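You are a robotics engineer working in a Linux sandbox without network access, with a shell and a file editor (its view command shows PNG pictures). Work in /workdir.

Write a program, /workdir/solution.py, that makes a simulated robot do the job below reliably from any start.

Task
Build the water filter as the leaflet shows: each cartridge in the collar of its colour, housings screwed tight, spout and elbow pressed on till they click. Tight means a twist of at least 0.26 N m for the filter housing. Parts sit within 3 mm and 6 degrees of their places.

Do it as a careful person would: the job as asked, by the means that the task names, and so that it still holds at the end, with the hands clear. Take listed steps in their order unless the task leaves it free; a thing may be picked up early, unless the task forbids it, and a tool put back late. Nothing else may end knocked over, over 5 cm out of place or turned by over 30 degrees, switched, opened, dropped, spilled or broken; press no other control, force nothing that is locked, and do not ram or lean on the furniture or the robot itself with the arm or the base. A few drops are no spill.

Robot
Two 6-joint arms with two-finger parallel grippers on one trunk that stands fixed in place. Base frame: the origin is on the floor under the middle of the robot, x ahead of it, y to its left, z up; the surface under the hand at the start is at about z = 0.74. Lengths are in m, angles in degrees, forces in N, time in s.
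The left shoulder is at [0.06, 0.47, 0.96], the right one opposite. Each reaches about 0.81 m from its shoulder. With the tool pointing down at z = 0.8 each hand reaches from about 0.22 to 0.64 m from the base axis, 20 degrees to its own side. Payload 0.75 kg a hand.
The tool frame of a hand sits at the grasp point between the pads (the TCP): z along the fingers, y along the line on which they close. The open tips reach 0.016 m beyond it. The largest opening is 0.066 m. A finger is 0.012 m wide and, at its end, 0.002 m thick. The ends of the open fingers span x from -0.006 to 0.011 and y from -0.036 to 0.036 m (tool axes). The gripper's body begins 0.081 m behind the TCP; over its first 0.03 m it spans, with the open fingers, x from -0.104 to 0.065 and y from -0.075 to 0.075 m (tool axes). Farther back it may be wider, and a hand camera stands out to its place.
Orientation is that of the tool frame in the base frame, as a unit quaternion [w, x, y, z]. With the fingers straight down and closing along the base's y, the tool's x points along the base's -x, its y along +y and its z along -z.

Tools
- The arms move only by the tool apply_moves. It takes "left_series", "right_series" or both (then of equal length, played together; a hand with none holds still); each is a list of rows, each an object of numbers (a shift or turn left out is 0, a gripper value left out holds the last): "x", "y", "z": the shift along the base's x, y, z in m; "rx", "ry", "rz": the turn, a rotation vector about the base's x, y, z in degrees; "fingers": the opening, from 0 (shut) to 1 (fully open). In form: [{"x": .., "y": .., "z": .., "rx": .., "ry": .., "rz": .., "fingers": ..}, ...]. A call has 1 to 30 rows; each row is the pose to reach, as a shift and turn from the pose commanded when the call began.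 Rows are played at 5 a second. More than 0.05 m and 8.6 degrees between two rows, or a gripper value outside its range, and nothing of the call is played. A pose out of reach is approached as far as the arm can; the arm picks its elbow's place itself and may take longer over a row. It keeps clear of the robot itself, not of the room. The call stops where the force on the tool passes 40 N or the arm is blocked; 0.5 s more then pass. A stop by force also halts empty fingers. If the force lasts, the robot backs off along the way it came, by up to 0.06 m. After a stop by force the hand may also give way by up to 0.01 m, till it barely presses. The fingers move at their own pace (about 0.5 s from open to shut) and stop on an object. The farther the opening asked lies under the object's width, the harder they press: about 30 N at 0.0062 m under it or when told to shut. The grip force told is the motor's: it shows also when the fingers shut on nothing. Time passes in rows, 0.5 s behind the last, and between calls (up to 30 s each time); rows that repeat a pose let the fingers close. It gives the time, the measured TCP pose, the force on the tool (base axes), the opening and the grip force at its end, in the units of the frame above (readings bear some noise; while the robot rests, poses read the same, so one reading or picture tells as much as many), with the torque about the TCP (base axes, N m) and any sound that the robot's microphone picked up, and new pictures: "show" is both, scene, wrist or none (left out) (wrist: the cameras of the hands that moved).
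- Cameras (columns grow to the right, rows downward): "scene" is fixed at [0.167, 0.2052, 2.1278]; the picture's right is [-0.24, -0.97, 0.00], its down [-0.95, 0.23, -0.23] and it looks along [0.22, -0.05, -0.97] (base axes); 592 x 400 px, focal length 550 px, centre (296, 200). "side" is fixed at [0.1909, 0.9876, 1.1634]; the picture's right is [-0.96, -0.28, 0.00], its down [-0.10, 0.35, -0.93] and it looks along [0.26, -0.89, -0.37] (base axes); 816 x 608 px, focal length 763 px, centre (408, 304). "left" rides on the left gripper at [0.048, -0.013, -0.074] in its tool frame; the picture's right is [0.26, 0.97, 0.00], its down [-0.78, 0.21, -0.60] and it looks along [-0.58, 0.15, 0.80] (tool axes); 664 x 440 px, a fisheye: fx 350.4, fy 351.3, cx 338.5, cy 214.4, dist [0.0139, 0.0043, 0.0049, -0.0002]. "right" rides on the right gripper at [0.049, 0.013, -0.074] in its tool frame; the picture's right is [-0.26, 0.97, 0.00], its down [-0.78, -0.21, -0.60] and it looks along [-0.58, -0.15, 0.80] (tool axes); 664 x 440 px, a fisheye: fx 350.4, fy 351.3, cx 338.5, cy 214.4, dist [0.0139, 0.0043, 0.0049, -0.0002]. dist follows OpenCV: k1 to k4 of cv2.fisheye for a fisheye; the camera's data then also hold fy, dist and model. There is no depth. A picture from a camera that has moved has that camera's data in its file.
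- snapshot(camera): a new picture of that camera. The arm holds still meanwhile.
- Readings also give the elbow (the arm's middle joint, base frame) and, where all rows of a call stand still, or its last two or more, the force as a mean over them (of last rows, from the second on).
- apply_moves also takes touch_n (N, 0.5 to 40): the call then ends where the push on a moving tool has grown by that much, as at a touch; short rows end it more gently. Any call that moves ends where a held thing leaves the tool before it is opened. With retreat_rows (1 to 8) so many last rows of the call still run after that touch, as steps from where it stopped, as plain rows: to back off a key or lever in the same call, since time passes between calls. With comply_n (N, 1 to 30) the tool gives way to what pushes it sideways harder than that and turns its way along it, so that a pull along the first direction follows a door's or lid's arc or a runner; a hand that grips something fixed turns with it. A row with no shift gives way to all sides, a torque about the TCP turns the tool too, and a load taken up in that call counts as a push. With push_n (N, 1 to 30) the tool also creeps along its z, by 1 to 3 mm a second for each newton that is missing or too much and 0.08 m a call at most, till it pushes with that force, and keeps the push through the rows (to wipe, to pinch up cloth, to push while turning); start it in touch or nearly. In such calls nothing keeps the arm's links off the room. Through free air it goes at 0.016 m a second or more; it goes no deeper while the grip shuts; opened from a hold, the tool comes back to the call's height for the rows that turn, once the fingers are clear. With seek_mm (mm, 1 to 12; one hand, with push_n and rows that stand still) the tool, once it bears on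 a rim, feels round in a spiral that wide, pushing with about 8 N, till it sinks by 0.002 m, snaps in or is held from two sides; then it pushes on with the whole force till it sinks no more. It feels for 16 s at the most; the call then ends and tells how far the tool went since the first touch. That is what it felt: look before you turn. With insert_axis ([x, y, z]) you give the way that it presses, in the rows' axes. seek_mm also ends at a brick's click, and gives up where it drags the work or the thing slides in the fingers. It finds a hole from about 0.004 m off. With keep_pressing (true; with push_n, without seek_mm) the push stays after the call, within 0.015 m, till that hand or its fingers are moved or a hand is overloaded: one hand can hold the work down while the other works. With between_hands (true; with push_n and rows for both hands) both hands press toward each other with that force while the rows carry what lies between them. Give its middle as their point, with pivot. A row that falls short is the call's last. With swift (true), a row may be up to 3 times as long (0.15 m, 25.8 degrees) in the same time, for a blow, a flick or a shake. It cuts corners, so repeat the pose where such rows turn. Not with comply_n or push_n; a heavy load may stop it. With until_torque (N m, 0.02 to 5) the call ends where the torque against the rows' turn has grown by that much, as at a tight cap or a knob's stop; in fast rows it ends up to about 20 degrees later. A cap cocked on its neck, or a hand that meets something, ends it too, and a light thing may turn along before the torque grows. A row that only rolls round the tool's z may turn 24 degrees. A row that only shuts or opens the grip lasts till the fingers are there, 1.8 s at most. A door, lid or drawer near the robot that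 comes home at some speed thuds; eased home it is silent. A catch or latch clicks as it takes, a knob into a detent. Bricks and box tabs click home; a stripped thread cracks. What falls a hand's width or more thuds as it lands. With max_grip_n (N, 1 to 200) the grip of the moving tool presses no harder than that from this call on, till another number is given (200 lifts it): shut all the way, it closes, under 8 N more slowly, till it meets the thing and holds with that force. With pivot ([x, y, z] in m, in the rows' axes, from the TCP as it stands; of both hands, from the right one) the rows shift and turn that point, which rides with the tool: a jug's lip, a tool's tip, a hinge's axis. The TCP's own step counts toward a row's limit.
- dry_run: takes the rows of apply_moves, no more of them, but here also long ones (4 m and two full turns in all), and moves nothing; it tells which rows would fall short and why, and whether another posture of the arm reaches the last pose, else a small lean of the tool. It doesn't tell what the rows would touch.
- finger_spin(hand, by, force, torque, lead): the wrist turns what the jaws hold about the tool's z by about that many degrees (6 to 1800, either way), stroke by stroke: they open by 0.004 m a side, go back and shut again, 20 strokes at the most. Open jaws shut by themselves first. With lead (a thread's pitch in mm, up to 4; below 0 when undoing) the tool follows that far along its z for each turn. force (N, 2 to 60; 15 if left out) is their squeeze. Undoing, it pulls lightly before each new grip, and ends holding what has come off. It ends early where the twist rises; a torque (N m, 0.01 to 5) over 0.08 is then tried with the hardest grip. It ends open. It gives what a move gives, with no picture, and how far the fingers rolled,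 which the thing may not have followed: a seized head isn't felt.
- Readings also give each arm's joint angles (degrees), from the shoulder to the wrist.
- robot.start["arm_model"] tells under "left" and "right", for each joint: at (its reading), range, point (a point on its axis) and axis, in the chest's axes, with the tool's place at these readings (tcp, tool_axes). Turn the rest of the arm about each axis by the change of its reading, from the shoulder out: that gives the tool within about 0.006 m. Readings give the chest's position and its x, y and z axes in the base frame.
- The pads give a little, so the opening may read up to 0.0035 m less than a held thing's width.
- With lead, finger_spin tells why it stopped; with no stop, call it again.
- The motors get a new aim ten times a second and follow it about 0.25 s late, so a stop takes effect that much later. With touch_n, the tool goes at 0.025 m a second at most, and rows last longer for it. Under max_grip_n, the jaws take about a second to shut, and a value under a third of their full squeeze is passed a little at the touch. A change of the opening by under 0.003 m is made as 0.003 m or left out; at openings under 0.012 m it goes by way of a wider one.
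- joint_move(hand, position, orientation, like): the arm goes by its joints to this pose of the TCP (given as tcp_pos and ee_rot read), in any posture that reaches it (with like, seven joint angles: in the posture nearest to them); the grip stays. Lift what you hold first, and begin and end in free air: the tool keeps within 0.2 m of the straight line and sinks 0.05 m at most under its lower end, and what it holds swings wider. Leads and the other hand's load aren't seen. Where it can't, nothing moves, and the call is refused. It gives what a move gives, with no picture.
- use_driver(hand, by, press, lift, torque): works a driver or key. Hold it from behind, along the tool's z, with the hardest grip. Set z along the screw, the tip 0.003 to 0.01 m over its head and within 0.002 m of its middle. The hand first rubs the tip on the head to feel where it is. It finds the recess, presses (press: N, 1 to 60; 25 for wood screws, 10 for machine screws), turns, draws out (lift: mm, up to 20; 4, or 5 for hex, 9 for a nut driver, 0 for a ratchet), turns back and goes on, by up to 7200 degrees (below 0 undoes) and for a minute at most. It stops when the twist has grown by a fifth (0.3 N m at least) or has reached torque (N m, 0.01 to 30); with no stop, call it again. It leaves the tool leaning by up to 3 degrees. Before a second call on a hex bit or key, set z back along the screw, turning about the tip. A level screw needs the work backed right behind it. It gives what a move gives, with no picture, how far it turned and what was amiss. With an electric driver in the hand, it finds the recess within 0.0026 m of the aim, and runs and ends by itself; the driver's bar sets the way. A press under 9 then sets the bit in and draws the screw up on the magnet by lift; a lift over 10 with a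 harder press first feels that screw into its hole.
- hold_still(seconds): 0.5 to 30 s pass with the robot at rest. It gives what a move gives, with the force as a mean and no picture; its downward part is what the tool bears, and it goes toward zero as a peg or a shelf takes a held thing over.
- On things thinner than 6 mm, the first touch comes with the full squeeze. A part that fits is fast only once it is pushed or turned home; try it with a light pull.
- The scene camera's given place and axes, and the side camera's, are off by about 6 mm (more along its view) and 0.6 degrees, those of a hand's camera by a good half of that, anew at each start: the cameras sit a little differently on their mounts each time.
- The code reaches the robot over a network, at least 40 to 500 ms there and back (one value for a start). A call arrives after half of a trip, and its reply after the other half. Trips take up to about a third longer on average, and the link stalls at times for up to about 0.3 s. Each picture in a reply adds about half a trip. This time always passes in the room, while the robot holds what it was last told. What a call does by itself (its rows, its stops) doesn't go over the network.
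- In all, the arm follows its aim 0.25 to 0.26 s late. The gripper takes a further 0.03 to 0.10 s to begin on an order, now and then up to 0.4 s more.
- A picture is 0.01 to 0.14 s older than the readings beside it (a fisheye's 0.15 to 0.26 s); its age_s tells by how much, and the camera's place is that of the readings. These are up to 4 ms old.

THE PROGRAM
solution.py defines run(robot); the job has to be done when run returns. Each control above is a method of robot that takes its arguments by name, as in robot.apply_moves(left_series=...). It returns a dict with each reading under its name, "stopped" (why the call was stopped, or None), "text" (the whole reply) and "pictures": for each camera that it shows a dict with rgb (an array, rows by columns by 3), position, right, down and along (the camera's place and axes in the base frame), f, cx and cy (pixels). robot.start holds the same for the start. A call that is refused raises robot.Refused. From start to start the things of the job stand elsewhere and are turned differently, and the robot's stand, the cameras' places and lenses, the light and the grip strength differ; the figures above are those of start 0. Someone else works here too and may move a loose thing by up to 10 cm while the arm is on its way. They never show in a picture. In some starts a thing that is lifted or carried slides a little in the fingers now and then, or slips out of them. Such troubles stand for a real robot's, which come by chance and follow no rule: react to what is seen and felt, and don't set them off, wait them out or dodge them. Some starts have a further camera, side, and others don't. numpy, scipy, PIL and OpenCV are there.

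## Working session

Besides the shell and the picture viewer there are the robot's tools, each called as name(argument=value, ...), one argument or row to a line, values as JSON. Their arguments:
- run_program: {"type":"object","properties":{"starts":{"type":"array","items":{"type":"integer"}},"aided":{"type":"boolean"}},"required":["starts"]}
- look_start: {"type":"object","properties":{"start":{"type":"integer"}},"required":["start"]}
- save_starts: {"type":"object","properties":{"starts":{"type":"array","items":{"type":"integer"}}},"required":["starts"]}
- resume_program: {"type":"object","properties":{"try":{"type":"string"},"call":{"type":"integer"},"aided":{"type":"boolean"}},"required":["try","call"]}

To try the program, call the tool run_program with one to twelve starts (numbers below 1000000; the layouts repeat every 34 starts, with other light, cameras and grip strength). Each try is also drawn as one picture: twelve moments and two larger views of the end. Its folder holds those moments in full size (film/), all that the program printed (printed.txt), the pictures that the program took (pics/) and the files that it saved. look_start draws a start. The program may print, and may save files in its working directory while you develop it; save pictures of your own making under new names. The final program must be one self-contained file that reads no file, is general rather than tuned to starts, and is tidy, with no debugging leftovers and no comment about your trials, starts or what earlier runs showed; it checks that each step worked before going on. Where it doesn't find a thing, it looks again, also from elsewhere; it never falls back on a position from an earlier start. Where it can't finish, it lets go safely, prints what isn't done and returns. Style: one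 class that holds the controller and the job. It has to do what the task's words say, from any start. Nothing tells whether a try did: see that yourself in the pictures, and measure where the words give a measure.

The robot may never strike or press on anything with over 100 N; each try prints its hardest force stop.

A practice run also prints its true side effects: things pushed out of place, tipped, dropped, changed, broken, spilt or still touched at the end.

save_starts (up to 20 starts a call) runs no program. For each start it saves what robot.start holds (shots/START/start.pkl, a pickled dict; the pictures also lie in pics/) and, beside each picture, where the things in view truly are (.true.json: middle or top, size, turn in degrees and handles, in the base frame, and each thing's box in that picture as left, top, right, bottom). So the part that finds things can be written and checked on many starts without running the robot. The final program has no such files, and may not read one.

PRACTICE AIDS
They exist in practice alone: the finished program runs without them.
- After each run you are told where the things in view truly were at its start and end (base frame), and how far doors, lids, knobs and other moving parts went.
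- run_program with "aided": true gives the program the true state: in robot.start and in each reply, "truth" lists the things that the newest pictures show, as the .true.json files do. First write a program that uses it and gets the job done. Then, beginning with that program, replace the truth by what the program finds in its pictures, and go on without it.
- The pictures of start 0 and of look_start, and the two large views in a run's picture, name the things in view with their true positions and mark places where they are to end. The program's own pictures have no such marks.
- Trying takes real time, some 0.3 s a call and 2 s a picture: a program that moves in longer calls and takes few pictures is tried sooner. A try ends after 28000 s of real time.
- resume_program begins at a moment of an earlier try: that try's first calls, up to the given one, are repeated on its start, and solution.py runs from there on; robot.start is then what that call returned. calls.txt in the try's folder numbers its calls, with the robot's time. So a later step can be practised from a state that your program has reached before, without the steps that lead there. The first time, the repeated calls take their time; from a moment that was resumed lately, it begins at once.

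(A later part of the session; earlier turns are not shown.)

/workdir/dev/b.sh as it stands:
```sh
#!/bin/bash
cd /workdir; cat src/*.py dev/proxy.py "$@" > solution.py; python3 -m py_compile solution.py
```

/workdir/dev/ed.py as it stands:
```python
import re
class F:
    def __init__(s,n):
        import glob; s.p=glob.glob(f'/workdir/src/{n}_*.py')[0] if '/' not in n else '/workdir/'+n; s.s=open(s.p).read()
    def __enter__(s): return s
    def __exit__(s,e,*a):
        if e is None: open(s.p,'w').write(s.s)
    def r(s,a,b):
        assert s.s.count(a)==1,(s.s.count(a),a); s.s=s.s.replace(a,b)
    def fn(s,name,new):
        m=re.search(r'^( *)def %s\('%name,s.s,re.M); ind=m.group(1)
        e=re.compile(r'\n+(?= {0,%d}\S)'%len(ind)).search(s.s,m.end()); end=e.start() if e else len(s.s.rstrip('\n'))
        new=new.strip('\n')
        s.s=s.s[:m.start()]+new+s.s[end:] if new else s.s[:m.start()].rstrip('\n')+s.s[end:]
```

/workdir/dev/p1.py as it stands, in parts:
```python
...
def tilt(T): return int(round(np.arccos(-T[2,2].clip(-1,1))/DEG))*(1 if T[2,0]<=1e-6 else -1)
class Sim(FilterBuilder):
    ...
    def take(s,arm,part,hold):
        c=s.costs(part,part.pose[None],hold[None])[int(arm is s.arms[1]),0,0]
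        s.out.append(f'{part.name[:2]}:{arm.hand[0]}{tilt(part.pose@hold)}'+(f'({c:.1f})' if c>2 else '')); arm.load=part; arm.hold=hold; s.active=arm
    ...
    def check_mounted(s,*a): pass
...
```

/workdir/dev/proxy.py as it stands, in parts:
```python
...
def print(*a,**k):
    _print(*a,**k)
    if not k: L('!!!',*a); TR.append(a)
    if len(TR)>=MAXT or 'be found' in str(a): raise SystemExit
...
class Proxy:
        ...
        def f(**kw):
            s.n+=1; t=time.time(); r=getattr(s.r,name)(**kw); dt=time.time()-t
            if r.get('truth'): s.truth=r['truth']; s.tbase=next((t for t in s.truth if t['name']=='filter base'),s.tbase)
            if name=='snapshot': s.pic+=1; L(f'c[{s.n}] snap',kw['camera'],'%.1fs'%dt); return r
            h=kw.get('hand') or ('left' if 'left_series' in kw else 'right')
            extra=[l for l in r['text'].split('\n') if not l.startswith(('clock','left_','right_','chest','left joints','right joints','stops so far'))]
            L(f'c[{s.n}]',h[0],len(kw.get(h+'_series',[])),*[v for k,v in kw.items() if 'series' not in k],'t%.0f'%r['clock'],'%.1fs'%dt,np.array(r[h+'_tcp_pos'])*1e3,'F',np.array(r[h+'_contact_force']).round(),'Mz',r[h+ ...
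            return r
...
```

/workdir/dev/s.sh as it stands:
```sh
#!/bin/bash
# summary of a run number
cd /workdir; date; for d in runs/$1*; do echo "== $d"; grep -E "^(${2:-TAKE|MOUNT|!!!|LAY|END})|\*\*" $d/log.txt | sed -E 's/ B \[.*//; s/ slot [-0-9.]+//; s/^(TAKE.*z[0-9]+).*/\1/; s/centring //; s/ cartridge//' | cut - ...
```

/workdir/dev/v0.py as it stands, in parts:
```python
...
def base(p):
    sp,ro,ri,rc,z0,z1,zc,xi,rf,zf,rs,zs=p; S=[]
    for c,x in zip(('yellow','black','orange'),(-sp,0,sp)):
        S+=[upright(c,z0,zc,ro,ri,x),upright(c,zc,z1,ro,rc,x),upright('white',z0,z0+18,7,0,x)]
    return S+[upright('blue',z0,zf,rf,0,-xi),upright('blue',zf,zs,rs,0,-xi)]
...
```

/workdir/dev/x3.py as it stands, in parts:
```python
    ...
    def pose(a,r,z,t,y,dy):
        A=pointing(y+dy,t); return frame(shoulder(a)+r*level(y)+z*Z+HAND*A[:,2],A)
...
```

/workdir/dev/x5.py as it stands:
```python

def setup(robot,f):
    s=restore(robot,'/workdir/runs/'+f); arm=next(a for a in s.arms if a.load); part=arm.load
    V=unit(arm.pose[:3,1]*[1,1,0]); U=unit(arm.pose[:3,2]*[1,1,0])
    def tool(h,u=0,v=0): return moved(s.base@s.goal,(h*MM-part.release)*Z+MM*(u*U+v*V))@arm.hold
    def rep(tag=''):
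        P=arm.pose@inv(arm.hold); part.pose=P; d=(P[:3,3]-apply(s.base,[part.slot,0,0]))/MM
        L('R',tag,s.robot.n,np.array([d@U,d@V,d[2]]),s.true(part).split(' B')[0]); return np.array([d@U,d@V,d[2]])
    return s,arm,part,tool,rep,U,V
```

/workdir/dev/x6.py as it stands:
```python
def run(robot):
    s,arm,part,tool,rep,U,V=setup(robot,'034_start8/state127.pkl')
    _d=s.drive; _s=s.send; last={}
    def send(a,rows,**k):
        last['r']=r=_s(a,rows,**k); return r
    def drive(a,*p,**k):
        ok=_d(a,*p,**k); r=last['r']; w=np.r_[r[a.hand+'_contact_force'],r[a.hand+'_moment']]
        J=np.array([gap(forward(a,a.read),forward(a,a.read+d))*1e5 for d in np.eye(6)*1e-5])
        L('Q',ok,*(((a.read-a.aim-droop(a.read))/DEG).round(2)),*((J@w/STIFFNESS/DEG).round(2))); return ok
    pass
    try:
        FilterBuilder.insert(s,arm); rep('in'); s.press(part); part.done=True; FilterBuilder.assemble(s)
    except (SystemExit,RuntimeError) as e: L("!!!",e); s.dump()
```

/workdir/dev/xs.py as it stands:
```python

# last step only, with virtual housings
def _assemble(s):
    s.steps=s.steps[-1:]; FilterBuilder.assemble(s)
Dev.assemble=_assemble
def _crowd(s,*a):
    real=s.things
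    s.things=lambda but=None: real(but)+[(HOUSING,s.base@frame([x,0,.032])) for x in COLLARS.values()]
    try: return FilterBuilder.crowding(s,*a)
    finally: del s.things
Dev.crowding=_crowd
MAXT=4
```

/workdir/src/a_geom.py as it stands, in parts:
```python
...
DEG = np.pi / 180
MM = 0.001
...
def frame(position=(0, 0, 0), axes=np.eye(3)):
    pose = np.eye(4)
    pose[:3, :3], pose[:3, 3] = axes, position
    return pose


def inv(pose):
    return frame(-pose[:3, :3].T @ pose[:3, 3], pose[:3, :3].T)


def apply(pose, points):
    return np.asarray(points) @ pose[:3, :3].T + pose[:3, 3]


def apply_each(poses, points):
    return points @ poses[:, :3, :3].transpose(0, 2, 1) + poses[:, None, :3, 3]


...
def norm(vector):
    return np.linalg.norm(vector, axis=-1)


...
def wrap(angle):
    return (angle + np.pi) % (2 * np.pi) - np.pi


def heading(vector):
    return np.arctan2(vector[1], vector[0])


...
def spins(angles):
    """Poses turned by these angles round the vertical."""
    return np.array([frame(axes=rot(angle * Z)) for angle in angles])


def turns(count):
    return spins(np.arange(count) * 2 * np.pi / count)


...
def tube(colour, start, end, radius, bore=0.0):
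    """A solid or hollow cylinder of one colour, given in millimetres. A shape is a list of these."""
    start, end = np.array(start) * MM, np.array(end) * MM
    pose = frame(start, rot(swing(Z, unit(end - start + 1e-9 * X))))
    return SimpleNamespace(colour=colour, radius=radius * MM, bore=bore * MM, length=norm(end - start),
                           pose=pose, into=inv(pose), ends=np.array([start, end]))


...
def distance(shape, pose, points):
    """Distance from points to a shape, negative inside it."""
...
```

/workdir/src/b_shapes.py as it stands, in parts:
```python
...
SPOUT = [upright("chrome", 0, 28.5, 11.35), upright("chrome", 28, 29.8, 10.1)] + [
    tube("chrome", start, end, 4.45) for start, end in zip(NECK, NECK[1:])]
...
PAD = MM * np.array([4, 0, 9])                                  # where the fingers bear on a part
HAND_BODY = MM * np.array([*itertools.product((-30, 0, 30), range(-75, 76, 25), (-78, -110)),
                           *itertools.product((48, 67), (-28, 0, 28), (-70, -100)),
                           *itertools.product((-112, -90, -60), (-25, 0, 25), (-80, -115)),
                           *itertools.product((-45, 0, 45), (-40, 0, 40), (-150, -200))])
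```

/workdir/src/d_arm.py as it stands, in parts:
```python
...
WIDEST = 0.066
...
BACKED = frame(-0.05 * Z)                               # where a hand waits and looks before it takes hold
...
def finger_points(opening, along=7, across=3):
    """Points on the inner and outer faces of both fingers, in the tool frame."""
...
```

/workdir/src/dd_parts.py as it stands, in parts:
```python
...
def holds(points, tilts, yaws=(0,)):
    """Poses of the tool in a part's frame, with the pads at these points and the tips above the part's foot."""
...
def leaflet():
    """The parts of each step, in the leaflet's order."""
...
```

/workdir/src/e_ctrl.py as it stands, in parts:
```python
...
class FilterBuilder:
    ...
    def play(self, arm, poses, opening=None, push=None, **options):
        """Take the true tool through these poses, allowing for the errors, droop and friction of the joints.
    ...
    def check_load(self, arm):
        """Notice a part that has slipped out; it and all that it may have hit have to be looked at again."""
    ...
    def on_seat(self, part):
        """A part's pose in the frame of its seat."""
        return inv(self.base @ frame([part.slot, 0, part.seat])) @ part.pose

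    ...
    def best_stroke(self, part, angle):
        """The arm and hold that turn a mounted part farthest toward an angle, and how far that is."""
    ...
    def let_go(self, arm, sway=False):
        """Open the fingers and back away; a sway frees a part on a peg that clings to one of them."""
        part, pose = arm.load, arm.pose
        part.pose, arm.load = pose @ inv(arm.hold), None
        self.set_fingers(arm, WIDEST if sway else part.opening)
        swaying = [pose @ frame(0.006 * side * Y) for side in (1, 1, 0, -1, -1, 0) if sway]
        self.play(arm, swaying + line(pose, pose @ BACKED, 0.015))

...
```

View /workdir/runs/039_start8/film.png

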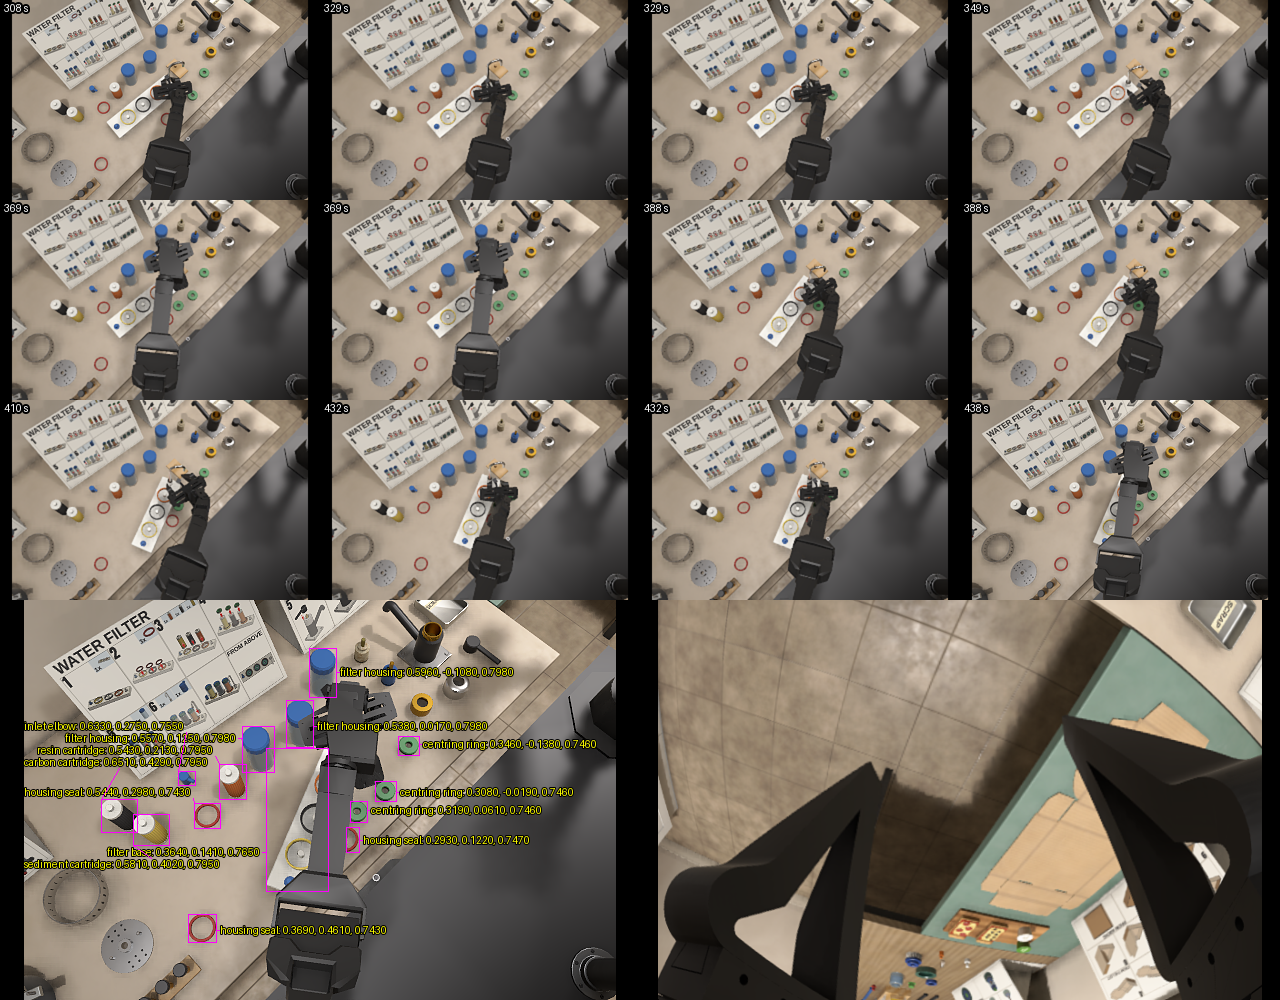

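```bash
cd /workdir/dev; python3 - <<'E'
from ed import F
with F('e') as f:
    f.r('''        poses, grips = part.pose @ spins(angles), (part.turns[:, None] @ part.holds).reshape(-1, 4, 4)
        grips = grips[grips[:, 2, 3] < 0.035 if part.fitting else grips[:, 2, 2] < -0.55]
        costs = self.costs(part, poses, grips)
''','''        poses, grips = part.pose @ spins(angles), turning_holds(part)
        costs = self.costs(part, poses, grips) + 25 * grips[:, 2, 3:]
''')
    f.fn('press','''
    def press(self, part):
        """Swivel a fitting on its stub until it is seen to point the right way, then press it on until it clicks."""
        self.clicked, arm = False, self.active
        for _ in range(9):
            yaw = wrap(heading(self.on_seat(part)[:3, 0]) - np.pi / 2) + np.pi / 2
            if self.clicked and abs(yaw) < 4.5 * DEG:
                return
            share = 0
            if not arm.load:
                arm, hold, share = self.best_stroke(part, -yaw)
                self.take(arm, part, hold)
            angles = np.linspace(yaw, yaw * (1 - share), int(abs(yaw * share) / (7 * DEG)) + 2)
            poses = self.base @ frame([part.slot, 0, part.release]) @ spins(angles) @ arm.hold
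            self.play(arm, list(frame(0.002 * Z) @ poses), push=0)
            self.check_load(arm)
            if share == 1 and abs(yaw) < 15 * DEG:
                for force in range(4, 33, 4):
                    self.play(arm, [poses[-1]], push=force)
                    if self.clicked:
                        break
                self.play(arm, [poses[-1]], push=3)
            self.let_go(arm)
            self.check_mounted(arm, part)
        raise RuntimeError(f"the {part.name} doesn't click home")
''')
with F('dd') as f:
    f.r('''def below(part''','''def turning_holds(part):
    """The holds on a standing part's axis that a hand can come down to without meeting the part."""
    grips = (part.turns[:, None] @ part.holds).reshape(-1, 4, 4)
    grips = grips[(grips[:, 2, 2] < -0.5) & (norm(apply_each(grips, PAD[None])[:, 0, :2]) < MM)]
    hand = np.vstack([HAND_BODY, finger_points(WIDEST)])
    way = np.hstack([apply_each(grips @ BACKED, hand) + z * Z for z in np.arange(0, 0.16, 0.01)]
                    + [apply_each(grips, HAND_BODY - 0.02 * Z)])
    return grips[distance(part.shape, np.eye(4), way).min(1) > 0.018]


def below(part''')
E
cat > p5.py <<'E'
exec(open('/workdir/dev/p1.py').read().split("if __name__")[0])
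from collections import defaultdict
P=sum(leaflet(),[])
for p in P[-3:]:
    t=time.time(); G=turning_holds(p); print(p.name,len(G),'%.1fs'%(time.time()-t))
D=defaultdict(list)
for h in turning_holds(P[-2]): D[round(apply(h,PAD)[2]/MM),tilt(h)].append(round(heading(h[:3,2])/DEG))
for k in sorted(D): print(k,[a for a in sorted(D[k]) if a>=0])
for n in range(34):
    s=Sim(n,0)
    for p in s.parts: p.pose=s.base@frame([p.slot,0,p.seat])
    sp=s.parts[-2]
    for y in (5,60,120):
        sp.pose=s.base@frame([sp.slot,0,sp.seat])@spins([y*DEG])[0]; s.out.append('|')
        try: s.press(sp)
        except RuntimeError as e: s.out.append('FAIL')
    print(n,(sp.pose[:2,3]/MM).round(),*s.out)
E
python3 p5.py
```

```text
housing 312 0.4s
spout 218 0.5s
elbow 120 0.1s
(21, -58) [0, 180]
(21, -48) [0, 180]
(21, 58) [0, 180]
(46, -58) [0, 180]
(46, -48) [0, 180]
(46, -43) []
(46, 43) [0, 180]
(46, 48) [0, 180]
(46, 58) [0, 180]
(75, -58) [0, 180]
(75, -48) [0, 180]
(75, -43) [0, 180]
(75, 43) [0, 180]
(75, 48) [0, 180]
(75, 58) [0, 180]
(105, -58) [0, 80, 100, 180]
(105, -48) [0, 80, 100, 180]
(105, -43) [0, 80, 100, 180]
(105, 43) [0, 80, 100, 180]
(105, 48) [0, 80, 100, 180]
(105, 58) [0, 80, 100, 180]
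0 [503.  17.] | | ~r43z105 | ~r-48z105 ~r43z105
1 [394. -72.] | | ~r43z46 | ~r-43z105 ~r43z46
2 [464. -39.] | | ~r-43z105 ~r-43z105 ~r-48z21 | ~r-43z105 ~r43z105 ~r-43z105 ~r-48z21
3 [431.   9.] | | ~r-43z105 ~r43z46 | ~r-43z105 ~r-43z105 ~r43z46
4 [453. -33.] | | ~r-43z105 ~r-43z105 ~r-48z21 | ~r-43z105 ~r-43z105 ~r43z105 ~r-48z21
5 [450.  35.] | | ~r43z105 | ~r-43z105 ~r43z105
6 [503. -33.] | | ~r43z105 | ~r-43z105 ~r-43z105 ~r-43z105 ~r-48z21
7 [453. -33.] | | ~r-43z105 ~r-43z105 ~r43z46 | ~r-43z105 ~r-43z105 ~r43z105 ~r43z46
8 [414.  28.] | | ~r-43z105 ~r-48z21 | ~r-43z105 ~r-43z105 ~r-48z21
9 [459.  23.] | | ~r43z105 | ~r-43z105 ~r-43z105 ~r-43z105 ~r-48z21
10 [453. -83.] | | ~r-43z105 ~r43z46 | ~r-43z105 ~l43(4.4)z105 ~r43z46
11 [441. -49.] | | ~l43(4.3)z105 ~r-48z21 | ~r-43z105 ~r43z105 ~r-48z21
12 [ 421. -121.] | | ~r43z46 | ~r-43z105 ~r-48z46
13 [453. -33.] | | ~r-43z105 ~r-43z105 ~r43z46 | ~r-43z105 ~r-43z105 ~r43z105 ~r-48z21
14 [403. -83.] | | ~r43z46 | ~r-43z105 ~r-48z21
15 [456.  57.] | | ~r43z105 | ~l-43z105 ~r43z105
16 [358. -29.] | | ~r43z46 | ~r-43z105 ~l43(4.3)z105 ~r43z46
17 [458.  56.] | | ~r43z105 | ~r-43z105 ~r43z105
18 [484. -88.] | | ~r43z105 ~r43z46 | ~r-43z105 ~r-43z105 ~r43z105 ~r-48z21
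19 [456. -27.] | | ~r43z105 ~r-43z105 ~r-48z21 | ~r-43z105 ~r-43z105 ~r-43z105 ~r-48z21
20 [460. -42.] | | ~r-43z105 ~r-43z105 ~r-48z21 | ~r-43z105 ~r43z105 ~r-48z21
21 [457. -34.] | | ~r-43z105 ~r-43z105 ~r-48z21 | ~r-43z105 ~r-43z105 ~r43z105 ~r-48z21
22 [ 433. -135.] | | ~r43z46 | ~r-43z105 ~r43z46
23 [442. -50.] | | ~r-43z105 ~r43z46 | ~r-43z105 ~l43(4.4)z105 ~r-48z21
24 [404. -13.] | | ~l43(4.3)z105 ~r43z46 | ~r43z105 ~r43z46
25 [548.  -2.] | | ~r43z105 | ~r-58(2.1)z46 ~r43z105 ~r43z105
26 [510.  29.] | | ~r43z105 | ~r-58(2.1)z46 ~r43z105 ~r43z105
27 [453. -38.] | | ~r-43z105 ~r43z105 ~r-48z21 | ~r-43z105 ~r43z105 ~r43z46
28 [484. -85.] | | ~r-43z105 FAIL | ~r-43z105 ~r-43z105 FAIL
29 [445.  -1.] | | ~r43z105 ~r-43z105 ~r43z46 | ~r-43z105 ~r-43z105 ~r-43z105 ~r43z46
30 [435. -69.] | | ~l43(4.3)z105 ~r-48z21 | ~r-43z105 ~r-48z21
31 [453.  17.] | | ~r43z105 ~r43z46 | ~r-43z105 ~r-43z105 ~r-43z105 ~r-48z21
32 [420.  18.] | | ~r43z105 ~r-48z21 | ~r-43z105 ~r-43z105 ~r-43z105 ~r-48z21
33 [469. -16.] | | ~r43z105 ~r-43z105 ~r-48z21 | ~r-43z105 ~r-43z105 ~r-43z105 ~r-48z21
```

```bash
cd /workdir/dev; python3 - <<'E'
exec(open('/workdir/dev/p1.py').read().split("if __name__")[0])
for t in (43,45,48,52):
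  for h in holds([21*Z],(t,),(0,)):
    f=np.vstack([finger_points(a*MM,25,9) for a in (27,34)])
    hand = np.vstack([HAND_BODY, finger_points(WIDEST)])
    d=distance(SPOUT,inv(h),HAND_BODY); d2=distance(SPOUT,inv(h),HAND_BODY-.02*Z)
    print(t,tilt(h),distance(SPOUT,inv(h),f).min()/MM,d.min()/MM,HAND_BODY[d.argmin()]/MM,d2.min()/MM,min(distance(SPOUT,np.eye(4),apply(h@BACKED,hand)+z*Z).min() for z in np.arange(0,.16,.01))/MM)
E
```

```text
43 -43 2.19615006316024 3.3525863469562833 [ 67.   0. -70.] 17.075762577392563 21.606266521749173
43 43 2.1961499909862736 3.6555775798840013 [-90. -25. -80.] 10.28317342458554 21.606268072031167
45 -45 2.2238720062465482 6.8637076062349935 [ 67.   0. -70.] 21.049464662341535 22.776262984783056
45 45 2.223871914749919 -0.8355665706179858 [-90. -25. -80.] 12.600111694863045 22.77626421598212
48 -48 2.2676755856366486 12.103212126406055 [ 67.   0. -70.] 26.97537897451532 24.31036008355903
48 48 2.2669231229367517 -1.1242346889901795 [-90. -25. -80.] 17.607373701958245 24.310361335873715
52 -52 2.327758961270255 19.016175717215646 [ 67.   0. -70.] 34.776390670394 26.368506318955447
52 52 2.319636418879315 7.877742132434029 [-90. -25. -80.] 25.650489166941252 26.368507593632614
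```

```bash
cd /workdir/dev; python3 - <<'E'
from ed import F
with F('e') as f:
    f.r('''        poses, grips = part.pose @ spins(angles), turning_holds(part)
        costs = self.costs(part, poses, grips) + 25 * grips[:, 2, 3:]
''','''        poses, grips = part.pose @ spins(angles), turning_holds(part)
        costs = self.costs(part, poses, grips)
        if abs(angle) < LAST_SWIVEL:        # a fitting is pressed on by a hold on its axis, the lower the better
            costs += abs(apply_each(grips, PAD[None])) @ [1000, 1000, 25]
''')
    f.r('abs(yaw) < 15 * DEG:','abs(yaw) < LAST_SWIVEL:')
with F('dd') as f:
    f.r('''PITCH, STROKE = 0.0025, 260 * DEG
''','''LAST_SWIVEL = 15 * DEG                      # a fitting is pressed on once it needs no more swivelling than this
PITCH, STROKE = 0.0025, 260 * DEG
''')
    f.fn('turning_holds','''
def turning_holds(part):
    """The holds on a standing part that a hand can come down to without meeting the part."""
    grips = (part.turns[:, None] @ part.holds).reshape(-1, 4, 4)
    grips = grips[norm(apply_each(grips, PAD[None])[:, 0, :2]) < MM]
    if part.shape is SPOUT:
        tops = holds([122 * Z], (0, 12, 24, 35), range(0, 360, 15)) + holds_across(
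            SPOUT[5], (55, 70, 80, 90, 100, 110, 125), [sign * yaw for sign in (1, -1) for yaw in range(50, 131, 10)])
        grips = np.vstack([grips, clear_holds(SPOUT, tops, (14, 34))])
    grips, hand = grips[grips[:, 2, 2] < -0.5], np.vstack([HAND_BODY, finger_points(WIDEST)])
    way = np.hstack([apply_each(grips @ BACKED, hand) + z * Z for z in np.arange(0, 0.16, 0.01)]
                    + [apply_each(grips, HAND_BODY - 0.02 * Z)])
    return grips[distance(part.shape, np.eye(4), way).min(1) > 0.018]
''')
    f.r('''def make_part(''','''def holds_across(piece, tilts, yaws):
    """Holds on the middle of a thin tube."""
    middle = piece.pose @ frame((piece.length / 2 - 0.1) * Z)
    return [middle @ hold @ frame(-2.5 * MM * Z) for hold in holds([100 * Z], tilts, yaws)]


def clear_holds(shape, grips, openings):
    """Those holds in which neither the hand nor its fingers, at these openings in millimetres, meet the shape."""
    fingers = np.vstack([finger_points(opening * MM, 25, 9) for opening in openings])
    return np.array([grip for grip in grips if distance(shape, inv(grip), fingers).min() > 0
                     and distance(shape, inv(grip), HAND_BODY).min() > 0.008])


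def make_part(''')
    f.r('''    fingers = np.vstack([finger_points(apart * MM, 25, 9) for apart in (widths[1] + 1, opening)])
    grips = [grip for grip in grips if distance(shape, inv(grip), fingers).min() > 0
             and distance(shape, inv(grip), HAND_BODY).min() > 0.008]
''','''    grips = clear_holds(shape, grips, (widths[1] + 1, opening))
''')
    f.r('holds=np.array(grips)','holds=grips')
    f.r(''' + [
        piece.pose @ frame((piece.length / 2 - 0.1) * Z) @ hold @ frame(-2.5 * MM * Z)
        for piece in SPOUT[2:] for hold in holds([100 * Z], across, (0, 180))]''',''' + [
        hold for piece in SPOUT[2:] for hold in holds_across(piece, across, (0, 180))]''')
with F('dev/p1.py') as f:
    f.r("            if abs(y)<.1: return\n","")
    f.r("if sh==1: return","if sh==1 and abs(y)<LAST_SWIVEL: return")
E
sed -i 's/^for k in sorted(D).*/print({k:len(v) for k,v in D.items() if k[0]==122})/; s/for y in (5,60,120)/for y in (60,120)/' p5.py; time python3 p5.py
```

```text
housing 312 0.4s
spout 396 1.3s
elbow 120 0.1s
{(122, -35): 12, (122, -24): 8, (122, -12): 6, (122, 0): 6, (122, 12): 6, (122, 24): 6, (122, 35): 8}
0 [503.  17.] | ~r26z153 ~r-48z21 | ~r31z153 ~r26z153 ~r-48z21
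1 [394. -72.] | ~r0z122 ~r-48z21 | ~r0z122 ~r-48z21
2 [464. -39.] | ~r12z122 ~r-48z21 | ~r26z153 ~r-48z21
3 [431.   9.] | ~r18z153 ~r-43z46 | ~r24z122 ~r-43z46
4 [453. -33.] | ~r11z153 ~r-48z21 | ~r12z122 ~r-48z21
5 [450.  35.] | ~r18z153 ~r43z46 | ~l25z153 ~r43z46
6 [503. -33.] | ~r18z153 ~r-48z21 | ~r41z153 ~r-48z21
7 [453. -33.] | ~r11z153 ~r-48z21 | ~r12z122 ~r-48z21
8 [414.  28.] | ~r18z153 ~r-48z21 | ~r24z122 ~r-48z21
9 [459.  23.] | ~r18z153 ~r-48z21 | ~l33z153 ~r-48z21
10 [453. -83.] | ~r0z122 ~r-48z21 | ~r0z122 ~r-48z21
11 [441. -49.] | ~r4z153 ~r-48z21 | ~r4z153 ~r-48z21
12 [ 421. -121.] | ~r0z122 ~r-48z21 | ~r0z122 ~r-48z21
13 [453. -33.] | ~r11z153 ~r-48z21 | ~r12z122 ~r-48z21
14 [403. -83.] | ~r0z122 ~r-48z21 | ~r0z122 ~r-48z21
15 [456.  57.] | ~l-11z153 ~r-48z21 | ~l25z153 ~r-48z21
16 [358. -29.] | ~r0z122 ~r-43z46 | ~r0z122 ~r-43z46
17 [458.  56.] | ~l-11z153 ~r-48z21 | ~l25z153 ~r-48z21
18 [484. -88.] | ~r4z153 ~r-48z21 | ~r12z122 ~r-48z21
19 [456. -27.] | ~r12z122 ~r-48z21 | ~r24z122 ~r-48z21
20 [460. -42.] | ~r11z153 ~r-48z21 | ~r12z122 ~r-48z21
21 [457. -34.] | ~r11z153 ~r-48z21 | ~r24z122 ~r-48z21
22 [ 433. -135.] | ~r0z122 ~r-48z21 | ~r0z122 ~r-48z21
23 [442. -50.] | ~r4z153 ~r-48z21 | ~r12z122 ~r-48z21
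24 [404. -13.] | ~r4z153 ~r-48z21 | ~r4z153 ~r-48z21
25 [548.  -2.] | ~r39z153 ~r-48z21 | ~r38z153 ~r39z153 ~r-48z21
26 [510.  29.] | ~l-30z153 ~r-48z21 | ~l35z122 ~l20z153 ~r-48z21
27 [453. -38.] | ~r4z153 ~r-48z21 | ~r12z122 ~r-48z21
28 [484. -85.] | ~r4z153 ~r-48z21 | ~r12z122 ~r-48z21
29 [445.  -1.] | ~r12z122 ~r43z46 | ~r41z153 ~r43z46
30 [435. -69.] | ~r0z122 ~r-48z21 | ~r0z122 ~r-48z21
31 [453.  17.] | ~r18z153 ~r-48z21 | ~l33z153 ~r-48z21
32 [420.  18.] | ~r14z153 ~r-48z21 | ~l25z153 ~r-48z21
33 [469. -16.] | ~r14z153 ~r-48z21 | ~r41z153 ~r-48z21
real	3m42.711s
user	3m38.710s
sys	0m11.255s
```

```bash
cd /workdir; grep -n "LAST_SWIVEL" src/*.py | head; dev/b.sh dev/xs.py dev/x5.py dev/x6.py; ls runs | tail -3
```

```text
src/dd_parts.py:7:LAST_SWIVEL = 15 * DEG                      # a fitting is pressed on once it needs no more swivelling than this
src/e_ctrl.py:518:        if abs(angle) < LAST_SWIVEL:        # a fitting is pressed on by a hold on its axis, the lower the better
src/e_ctrl.py:749:            if share == 1 and abs(yaw) < LAST_SWIVEL:
037_start8
038_start8
039_start8
```

resume_program(
  try="034_start8",
  call=127,
  aided=true,
)

```text
start 8: the program ran to its end; ended at 549 s after 140 calls; force stops 0; side effects: none; picture: runs/040_start8/film.png
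truly, at the start (base frame, m): filter base middle [0.424, 0.171, 0.763], turned -94.0 degrees; housing seal middle [0.369, 0.461, 0.743], turned -23.0 degrees; sediment cartridge middle [0.581, 0.402, 0.795], turned -95.0 degrees; centring ring middle [0.319, 0.061, 0.746], turned 20.0 degrees; housing seal middle [0.544, 0.298, 0.743], turned 140.0 degrees; carbon cartridge middle [0.651, 0.429, 0.795], turned -163.0 degrees; centring ring middle [0.346, -0.138, 0.746], turned 17.0 degrees; housing seal middle [0.312, 0.138, 0.743], turned -82.0 degrees; resin cartridge middle [0.543, 0.213, 0.795], turned -71.0 degrees; centring ring middle [0.308, -0.019, 0.746], turned 82.0 degrees; filter housing middle [0.557, 0.125, 0.798], turned 67.0 degrees; filter housing middle [0.538, 0.017, 0.798], turned 5.0 degrees; filter housing middle [0.596, -0.108, 0.798], turned -177.0 degrees; inlet elbow middle [0.633, 0.275, 0.755], turned 109.0 degrees; swivel spout middle [0.514, -0.117, 0.749], turned 67.0 degrees; knurled clamp nut middle [0.393, -0.235, 0.753], turned -90.0 degrees
truly, at the end (base frame, m): filter base middle [0.423, 0.171, 0.763], turned -93.0 degrees; housing seal middle [0.369, 0.461, 0.743], turned -23.0 degrees; sediment cartridge middle [0.581, 0.402, 0.795], turned -95.0 degrees; centring ring middle [0.319, 0.061, 0.746], turned 20.0 degrees; housing seal middle [0.544, 0.298, 0.743], turned 140.0 degrees; carbon cartridge middle [0.651, 0.429, 0.795], turned -163.0 degrees; centring ring middle [0.346, -0.138, 0.746], turned 17.0 degrees; housing seal middle [0.312, 0.138, 0.743], turned -82.0 degrees; resin cartridge middle [0.543, 0.213, 0.795], turned -71.0 degrees; centring ring middle [0.308, -0.019, 0.746], turned 82.0 degrees;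 filter housing middle [0.557, 0.125, 0.798], turned 67.0 degrees; filter housing middle [0.538, 0.017, 0.798], turned 5.0 degrees; filter housing middle [0.596, -0.108, 0.798], turned -177.0 degrees; inlet elbow middle [0.439, 0.314, 0.785], turned -92.0 degrees; swivel spout middle [0.39, 0.029, 0.848], turned -92.0 degrees; tall thumb nut middle [0.328, 0.533, 0.775], turned -90.0 degrees
```

```bash
cd /workdir; n=$(ls runs | tail -1 | cut -c1-3); dev/s.sh $n 'TAKE|HOLD|MOUNT|R |!!!|LAY|END|STATE' 330 | sed 's/stopped in row.*//'
```

```text
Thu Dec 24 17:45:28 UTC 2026
== runs/040_start8
HOLD spout tilt 0.2 true [19.9 -7.7] foot 55 yaw 64 tilt 1 err [-3. -3.7 2.4]
c[136] l 3 6 4 [0, 0, -1] t326 11.8s [391. 24.7 797.5] F [-0. -1. 2.] Mz -0.03 w22.1/33 ** the left tool went since the first touch: [-0.0018, 0.0005, -0.0095] 
HOLD spout tilt 10.8 true [25.6 -2.2] foot 35 yaw 65 tilt 6 err [1.4 0. -0.1]
R in 137 [2. 0.1 37.6] true [25.6 -2.2] foot 35 yaw 65 tilt 6 err [0.8 -2. 1.1]
STATE 137 real 36
MOUNT spout True [0.1 -0.9 2.3 2.1 2.2 63.8] true [26.2 -11.2] foot 28 yaw 65 tilt 3 err [-0.3 -1.3 0.9]
TAKE spout left tilt 10 z153
MOUNT spout True [-0.9 0.4 1.7 3.7 0.7 -1.4] true [-0.7 -28.1] foot 28 yaw 0 tilt 4 err [0.1 -1.1 -0.1]
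TAKE spout left tilt 47 z46
c[174] l 2 t380 1.8s [412.5 33.4 819.4] F [4. 1. 19.] Mz -0.3 w8.5/33 ** heard: snap
MOUNT spout True [0.3 0.3 1.6 0.3 -0. 1.1] true [1. -24.] foot 30 yaw 2 tilt 0 err [-0.3 -0.7 1.4]
STATE 179 real 127
TAKE elbow left tilt 20 z20
HOLD elbow tilt 3.0 true [3.5 2.3] foot 63 yaw -32 tilt 0 err [-1.2 -0.9 -1.1]
c[201] l 3 6 4 [0, 0, -1] t438 36.4s [432. 309.1 797. ] F [-3. 2. -1.] Mz -0.04 w21.8/34 ** the left tool went since the first touch: [-0.0055, -0.0001, -0.0136] 
HOLD elbow tilt 2.6 true [4.4 7.8] foot 31 yaw -31 tilt 3 err [0.1 -1.7 -0.8]
STATE 202 real 213
MOUNT elbow True [-0.1 -0.3 -0. 0.5 0.1 -31.6] true [3.5 6.7] foot 31 yaw -31 tilt 0 err [0.3 -0.7 -1.1]
TAKE elbow left tilt 0 z20
MOUNT elbow True [0.1 -0.2 0.1 0.3 0.4 0.1] true [0.4 8.5] foot 31 yaw 0 tilt 0 err [-0.1 -1.4 -1. ]
TAKE elbow left tilt 0 z20
c[242] l 2 t505 2.1s [434.4 309.6 797.6] F [-2. 1. 25.] Mz 0.05 w22.1/33 ** heard: snap
c[243] l 2 t506 2.3s [433.3 309.7 801.1] F [9. -5. -5.] Mz 0.01 w22.1/33 ** heard: pop
MOUNT elbow True [0.1 -0.2 0. 0.3 0.2 -2.7] true [0.4 7.5] foot 31 yaw -3 tilt 0 err [0.1 -0.4 -1. ]
TAKE elbow left tilt 0 z20
c[261] l 2 t537 2.8s [434.9 310.9 797.4] F [-3. 2. 17.] Mz -0.06 w21.8/33 ** heard: snap
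MOUNT elbow True [-0.1 -0.1 -0.1 -0.1 -0.2 0.4] true [-0.6 8.5] foot 30 yaw 1 tilt 0 err [0.5 -1.1 -0.2]
```

```bash
cd /workdir && ls && ls dev && cat dev/b.sh && wc src/*.py && cat src/a_geom.py src/b_shapes.py
```

```text
__pycache__
dev
old
pics
runs
shots
solution.py
src
start0
a.png
a_geom0.py
b.sh
base0.py
chk.py
col.py
d.sh
e1.py
e2.py
e3.py
e4.py
e5.py
e6.py
e7.py
ed.py
fits.pkl
fits2.pkl
kin0.py
lay.py
lib.py
m0.png
m1.png
mont.py
p1.py
p2.py
p3.py
p4.py
p5.py
proxy.py
r.sh
reach.py
rect.py
s.sh
scenes.pkl
spout2.pkl
t1.py
t10.py
t11.py
t12.py
t13.py
t14.py
t15.py
t16.py
t17.py
t18.py
t19.py
t2.py
t20.py
t21.py
t22.py
t23.py
t24.py
t25.py
t3.py
t30.py
t31.py
t32.py
t33.py
t34.py
t35.py
t36.py
t37.py
t38.py
t39.py
t4.py
t40.py
t41.py
t42.py
t43.py
t44.py
t5.py
t6.py
t7.py
t8.py
t9.py
tune.py
v.py
v0.py
vc.py
x1.py
x2.py
x3.py
x4.py
x5.py
x6.py
xb.py
xs.py
#!/bin/bash
cd /workdir; cat src/*.py dev/proxy.py "$@" > solution.py; python3 -m py_compile solution.py
  173   838  6250 src/a_geom.py
   37   397  2776 src/b_shapes.py
  303  2202 17132 src/c_vision.py
  128   877  5967 src/d_arm.py
   96   810  5620 src/dd_parts.py
  830  5246 45458 src/e_ctrl.py
 1567 10370 83203 total
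import itertools
import re
from types import SimpleNamespace

import cv2
import numpy as np
from scipy.ndimage import maximum_filter
from scipy.optimize import least_squares, linear_sum_assignment, nnls
from scipy.spatial.transform import Rotation

DEG = np.pi / 180
MM = 0.001
UNITS = np.array([MM] * 3 + [DEG] * 3)
X, Y, Z = np.eye(3)

TABLE = 0.74
BENCH = np.array([0.49, 0.1, TABLE])        # middle of the part of the table that the hands reach
BENCH_REACH = np.array([0.3, 0.52])


# ---------------------------------------------------------------- geometry

def rot(vector):
    """Rotation matrix of a rotation vector in radians."""
    return cv2.Rodrigues(np.asarray(vector, float))[0]


def rotvec(matrix):
    return Rotation.from_matrix(matrix).as_rotvec()


def frame(position=(0, 0, 0), axes=np.eye(3)):
    pose = np.eye(4)
    pose[:3, :3], pose[:3, 3] = axes, position
    return pose


def inv(pose):
    return frame(-pose[:3, :3].T @ pose[:3, 3], pose[:3, :3].T)


def apply(pose, points):
    return np.asarray(points) @ pose[:3, :3].T + pose[:3, 3]


def apply_each(poses, points):
    return points @ poses[:, :3, :3].transpose(0, 2, 1) + poses[:, None, :3, 3]


def moved(pose, shift=(0, 0, 0), turn=(0, 0, 0), about=None):
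    """The pose turned about a point (its own origin if none is given), then shifted."""
    about = pose[:3, 3] if about is None else about
    axes = rot(turn)
    return frame(about + axes @ (pose[:3, 3] - about) + shift, axes @ pose[:3, :3])


def gap(start, end):
    """Shift and rotation vector that lead from one pose to another."""
    return np.r_[end[:3, 3] - start[:3, 3], rotvec(end[:3, :3] @ start[:3, :3].T)]


def norm(vector):
    return np.linalg.norm(vector, axis=-1)


def unit(vector):
    return vector / (norm(vector)[..., None] + 1e-12)


def wrap(angle):
    return (angle + np.pi) % (2 * np.pi) - np.pi


def heading(vector):
    return np.arctan2(vector[1], vector[0])


def level(angle):
    """Horizontal unit vector with this heading."""
    return np.stack([np.cos(angle), np.sin(angle), 0 * angle], -1)


def swing(start, end):
    """Smallest rotation vector that turns one direction into another."""
    axis = np.cross(start, end)
    return unit(axis) * np.arctan2(norm(axis), start @ end)


def spins(angles):
    """Poses turned by these angles round the vertical."""
    return np.array([frame(axes=rot(angle * Z)) for angle in angles])


def turns(count):
    return spins(np.arange(count) * 2 * np.pi / count)


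def ramp(value, zero, one):
    return np.clip((value - zero) / (one - zero), 0, 1)


def tube(colour, start, end, radius, bore=0.0):
    """A solid or hollow cylinder of one colour, given in millimetres. A shape is a list of these."""
    start, end = np.array(start) * MM, np.array(end) * MM
    pose = frame(start, rot(swing(Z, unit(end - start + 1e-9 * X))))
    return SimpleNamespace(colour=colour, radius=radius * MM, bore=bore * MM, length=norm(end - start),
                           pose=pose, into=inv(pose), ends=np.array([start, end]))


def upright(colour, bottom, top, radius, bore=0.0, x=0.0):
    return tube(colour, (x, 0, bottom), (x, 0, top), radius, bore)


def placed(shape, pose):
    """A shape taken to a pose."""
    return [tube(piece.colour, *apply(pose, piece.ends) / MM, piece.radius / MM, piece.bore / MM) for piece in shape]


def ray_hits(piece, eye, rays):
    """Distance along each ray to a tube, infinite where it is missed."""
    eye, rays = apply(piece.into, eye), rays @ piece.pose[:3, :3] + 1e-12
    ends = np.sort([-eye[2] / rays[:, 2], (piece.length - eye[2]) / rays[:, 2]], 0)
    flat = rays[:, 0] ** 2 + rays[:, 1] ** 2
    middle = -(rays[:, :2] @ eye[:2]) / flat
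    miss = eye[:2] @ eye[:2] - middle ** 2 * flat
    outer, inner = (np.sqrt(np.maximum(r ** 2 - miss, 0) / flat) for r in (piece.radius, piece.bore))
    near = np.maximum(ends[0], middle - outer)
    near = np.where(abs(near - middle) < inner, middle + inner, near)
    return np.where((near < np.minimum(ends[1], middle + outer)) & (near > 0), near, np.inf)


def rims(piece, eye, spacing):
    """Points and tangents of every line that may bound a tube as seen from the eye."""
    eye = apply(piece.into, eye)
    step = spacing * norm(eye - Z * piece.length / 2)
    points, tangents = [], []
    for radius, z in itertools.product({piece.radius, piece.bore} - {0}, (0, piece.length)):
        angles = np.linspace(0, 2 * np.pi, int(np.clip(6.3 * radius / step, 8, 120)), endpoint=False)
        points.append(radius * level(angles) + z * Z)
        tangents.append(level(angles + np.pi / 2))
    if norm(eye[:2]) > piece.radius:
        count = int(np.clip(piece.length / step, 1, 60))
        heights = (np.arange(count)[:, None] + 0.5) / count * piece.length
        for side in (-1, 1):
            angle = heading(eye) + side * np.arccos(piece.radius / norm(eye[:2]))
            points.append(piece.radius * level(angle) + heights * Z)
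            tangents.append(np.tile(Z, (count, 1)))
    return apply(piece.pose, np.vstack(points)), np.vstack(tangents) @ piece.pose[:3, :3].T


def distance(shape, pose, points):
    """Distance from points to a shape, negative inside it."""
    points, least = apply(inv(pose), points), np.inf
    for piece in shape:
        local = apply(piece.into, points)
        out = norm(local[..., :2])
        aside = np.maximum(out - piece.radius, piece.bore - out if piece.bore else -1)
        beyond = abs(local[..., 2] - piece.length / 2) - piece.length / 2
        least = np.minimum(least, np.hypot(aside.clip(0), beyond.clip(0)) + np.maximum(aside, beyond).clip(max=0))
    return least


def skin(shape, spacing=0.02):
    """Points all over a shape."""
    circle = level(np.arange(12) * 30 * DEG)
    return np.vstack([apply(piece.pose, piece.radius * circle + z * Z) for piece in shape
                      for z in np.linspace(0, piece.length, int(piece.length / spacing) + 2)])


def grid(centre, reach, step):
    """Level grid of points round a centre; the reach is one length, or one each for x and y."""
    xs, ys = (np.arange(-round(r / step), round(r / step) + 1) * step for r in np.broadcast_to(reach, 2))
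    return centre + xs[:, None, None] * X + ys[:, None] * Y


# ---------------------------------------------------------------- the parts

COLLARS = {"yellow": -0.082, "black": 0.0, "orange": 0.082}     # along the base, inlet to outlet
STUB = 0.143                                                    # inlet and outlet, from the base's middle
DECK = 0.026                                                    # top of the base's slab

BASE = [upright(colour, *size, x=x / MM) for colour, x in (("blue", -STUB), ("plain", STUB))
        for size in ((26, 29.5, 12), (29.5, 44.5, 6))] + [
    piece for colour, x in COLLARS.items() for piece in (
        upright(colour, 26, 36, 33.05, 28.4, x / MM), upright(colour, 36, 37.4, 33.05, 31.4, x / MM),
        upright("plain", 26, 44, 7, x=x / MM))]
SLAB = [tube("white", (-165, side * y, 26 - radius), (165, side * y, 26 - radius), radius)
        for side in (1, -1) for y, radius in ((11, 13), (33, 13), (43, 3))]
SEAL = [upright("red", 1, 5, 28.05, 21.7)]
RING = [upright("green", 1.6, 10.4, 22.6, 7.4), upright("green", 0, 12, 21.1, 8.7)]
HOUSING = [upright("glass", 0, 94.5, 27.8), upright("blue", 94.5, 112.5, 28.3), upright("blue", 112, 117, 25.3)]
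ELBOW = [upright("blue", 0, 29.8, 11.4), tube("blue", (0, 0, 21), (0, 26.3, 21), 4.5)]
CARTRIDGES = {colour: [upright("plain", 0, 8, 20.5), upright(colour, 8, 92, 20.2), upright("grey", 92, 99.5, 20.5),
                       upright("white", 99.5, 99.51, 20.5), upright("white", 99.51, 111, 6.5)] for colour in COLLARS}
NECK = [(0, 0, 29), (0, 0, 132.5), (0, -7, 145), (0, -20.5, 151.5), (0, -40, 150), (0, -50.5, 143.5), (0, -56, 130),
        (0, -56, 111)]
SPOUT = [upright("chrome", 0, 28.5, 11.35), upright("chrome", 28, 29.8, 10.1)] + [
    tube("chrome", start, end, 4.45) for start, end in zip(NECK, NECK[1:])]

# Straight edges of one finger in the tool frame, for a shut gripper, and its two convex pieces.
FINGER_EDGES = MM * np.array([[(9.1, 2.9, 15.3), (16.4, 17.7, -20.2)], [(0.6, -0.1, 16), (7.4, 0, 16)],
                              [(-20.4, 5.35, -38.7), (-1.5, 0.1, 14.2)]])
FINGER_PIECES = MM * np.array([
    [(9, 0, 16), (9, 2.5, 16), (-1, 0, 16), (-1, 2.5, 16), (21, 5, -42), (21, 27, -42), (-23, 6, -45), (-23, 28, -45)],
    [(28, 5, -42), (28, 29, -42), (30, 6, -62), (30, 36, -62), (-23, 6, -45), (-23, 29, -45), (-25, 6, -70), (-25, 40, -70)]])
PAD = MM * np.array([4, 0, 9])                                  # where the fingers bear on a part
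HAND_BODY = MM * np.array([*itertools.product((-30, 0, 30), range(-75, 76, 25), (-78, -110)),
                           *itertools.product((48, 67), (-28, 0, 28), (-70, -100)),
                           *itertools.product((-112, -90, -60), (-25, 0, 25), (-80, -115)),
                           *itertools.product((-45, 0, 45), (-40, 0, 40), (-150, -200))])
```

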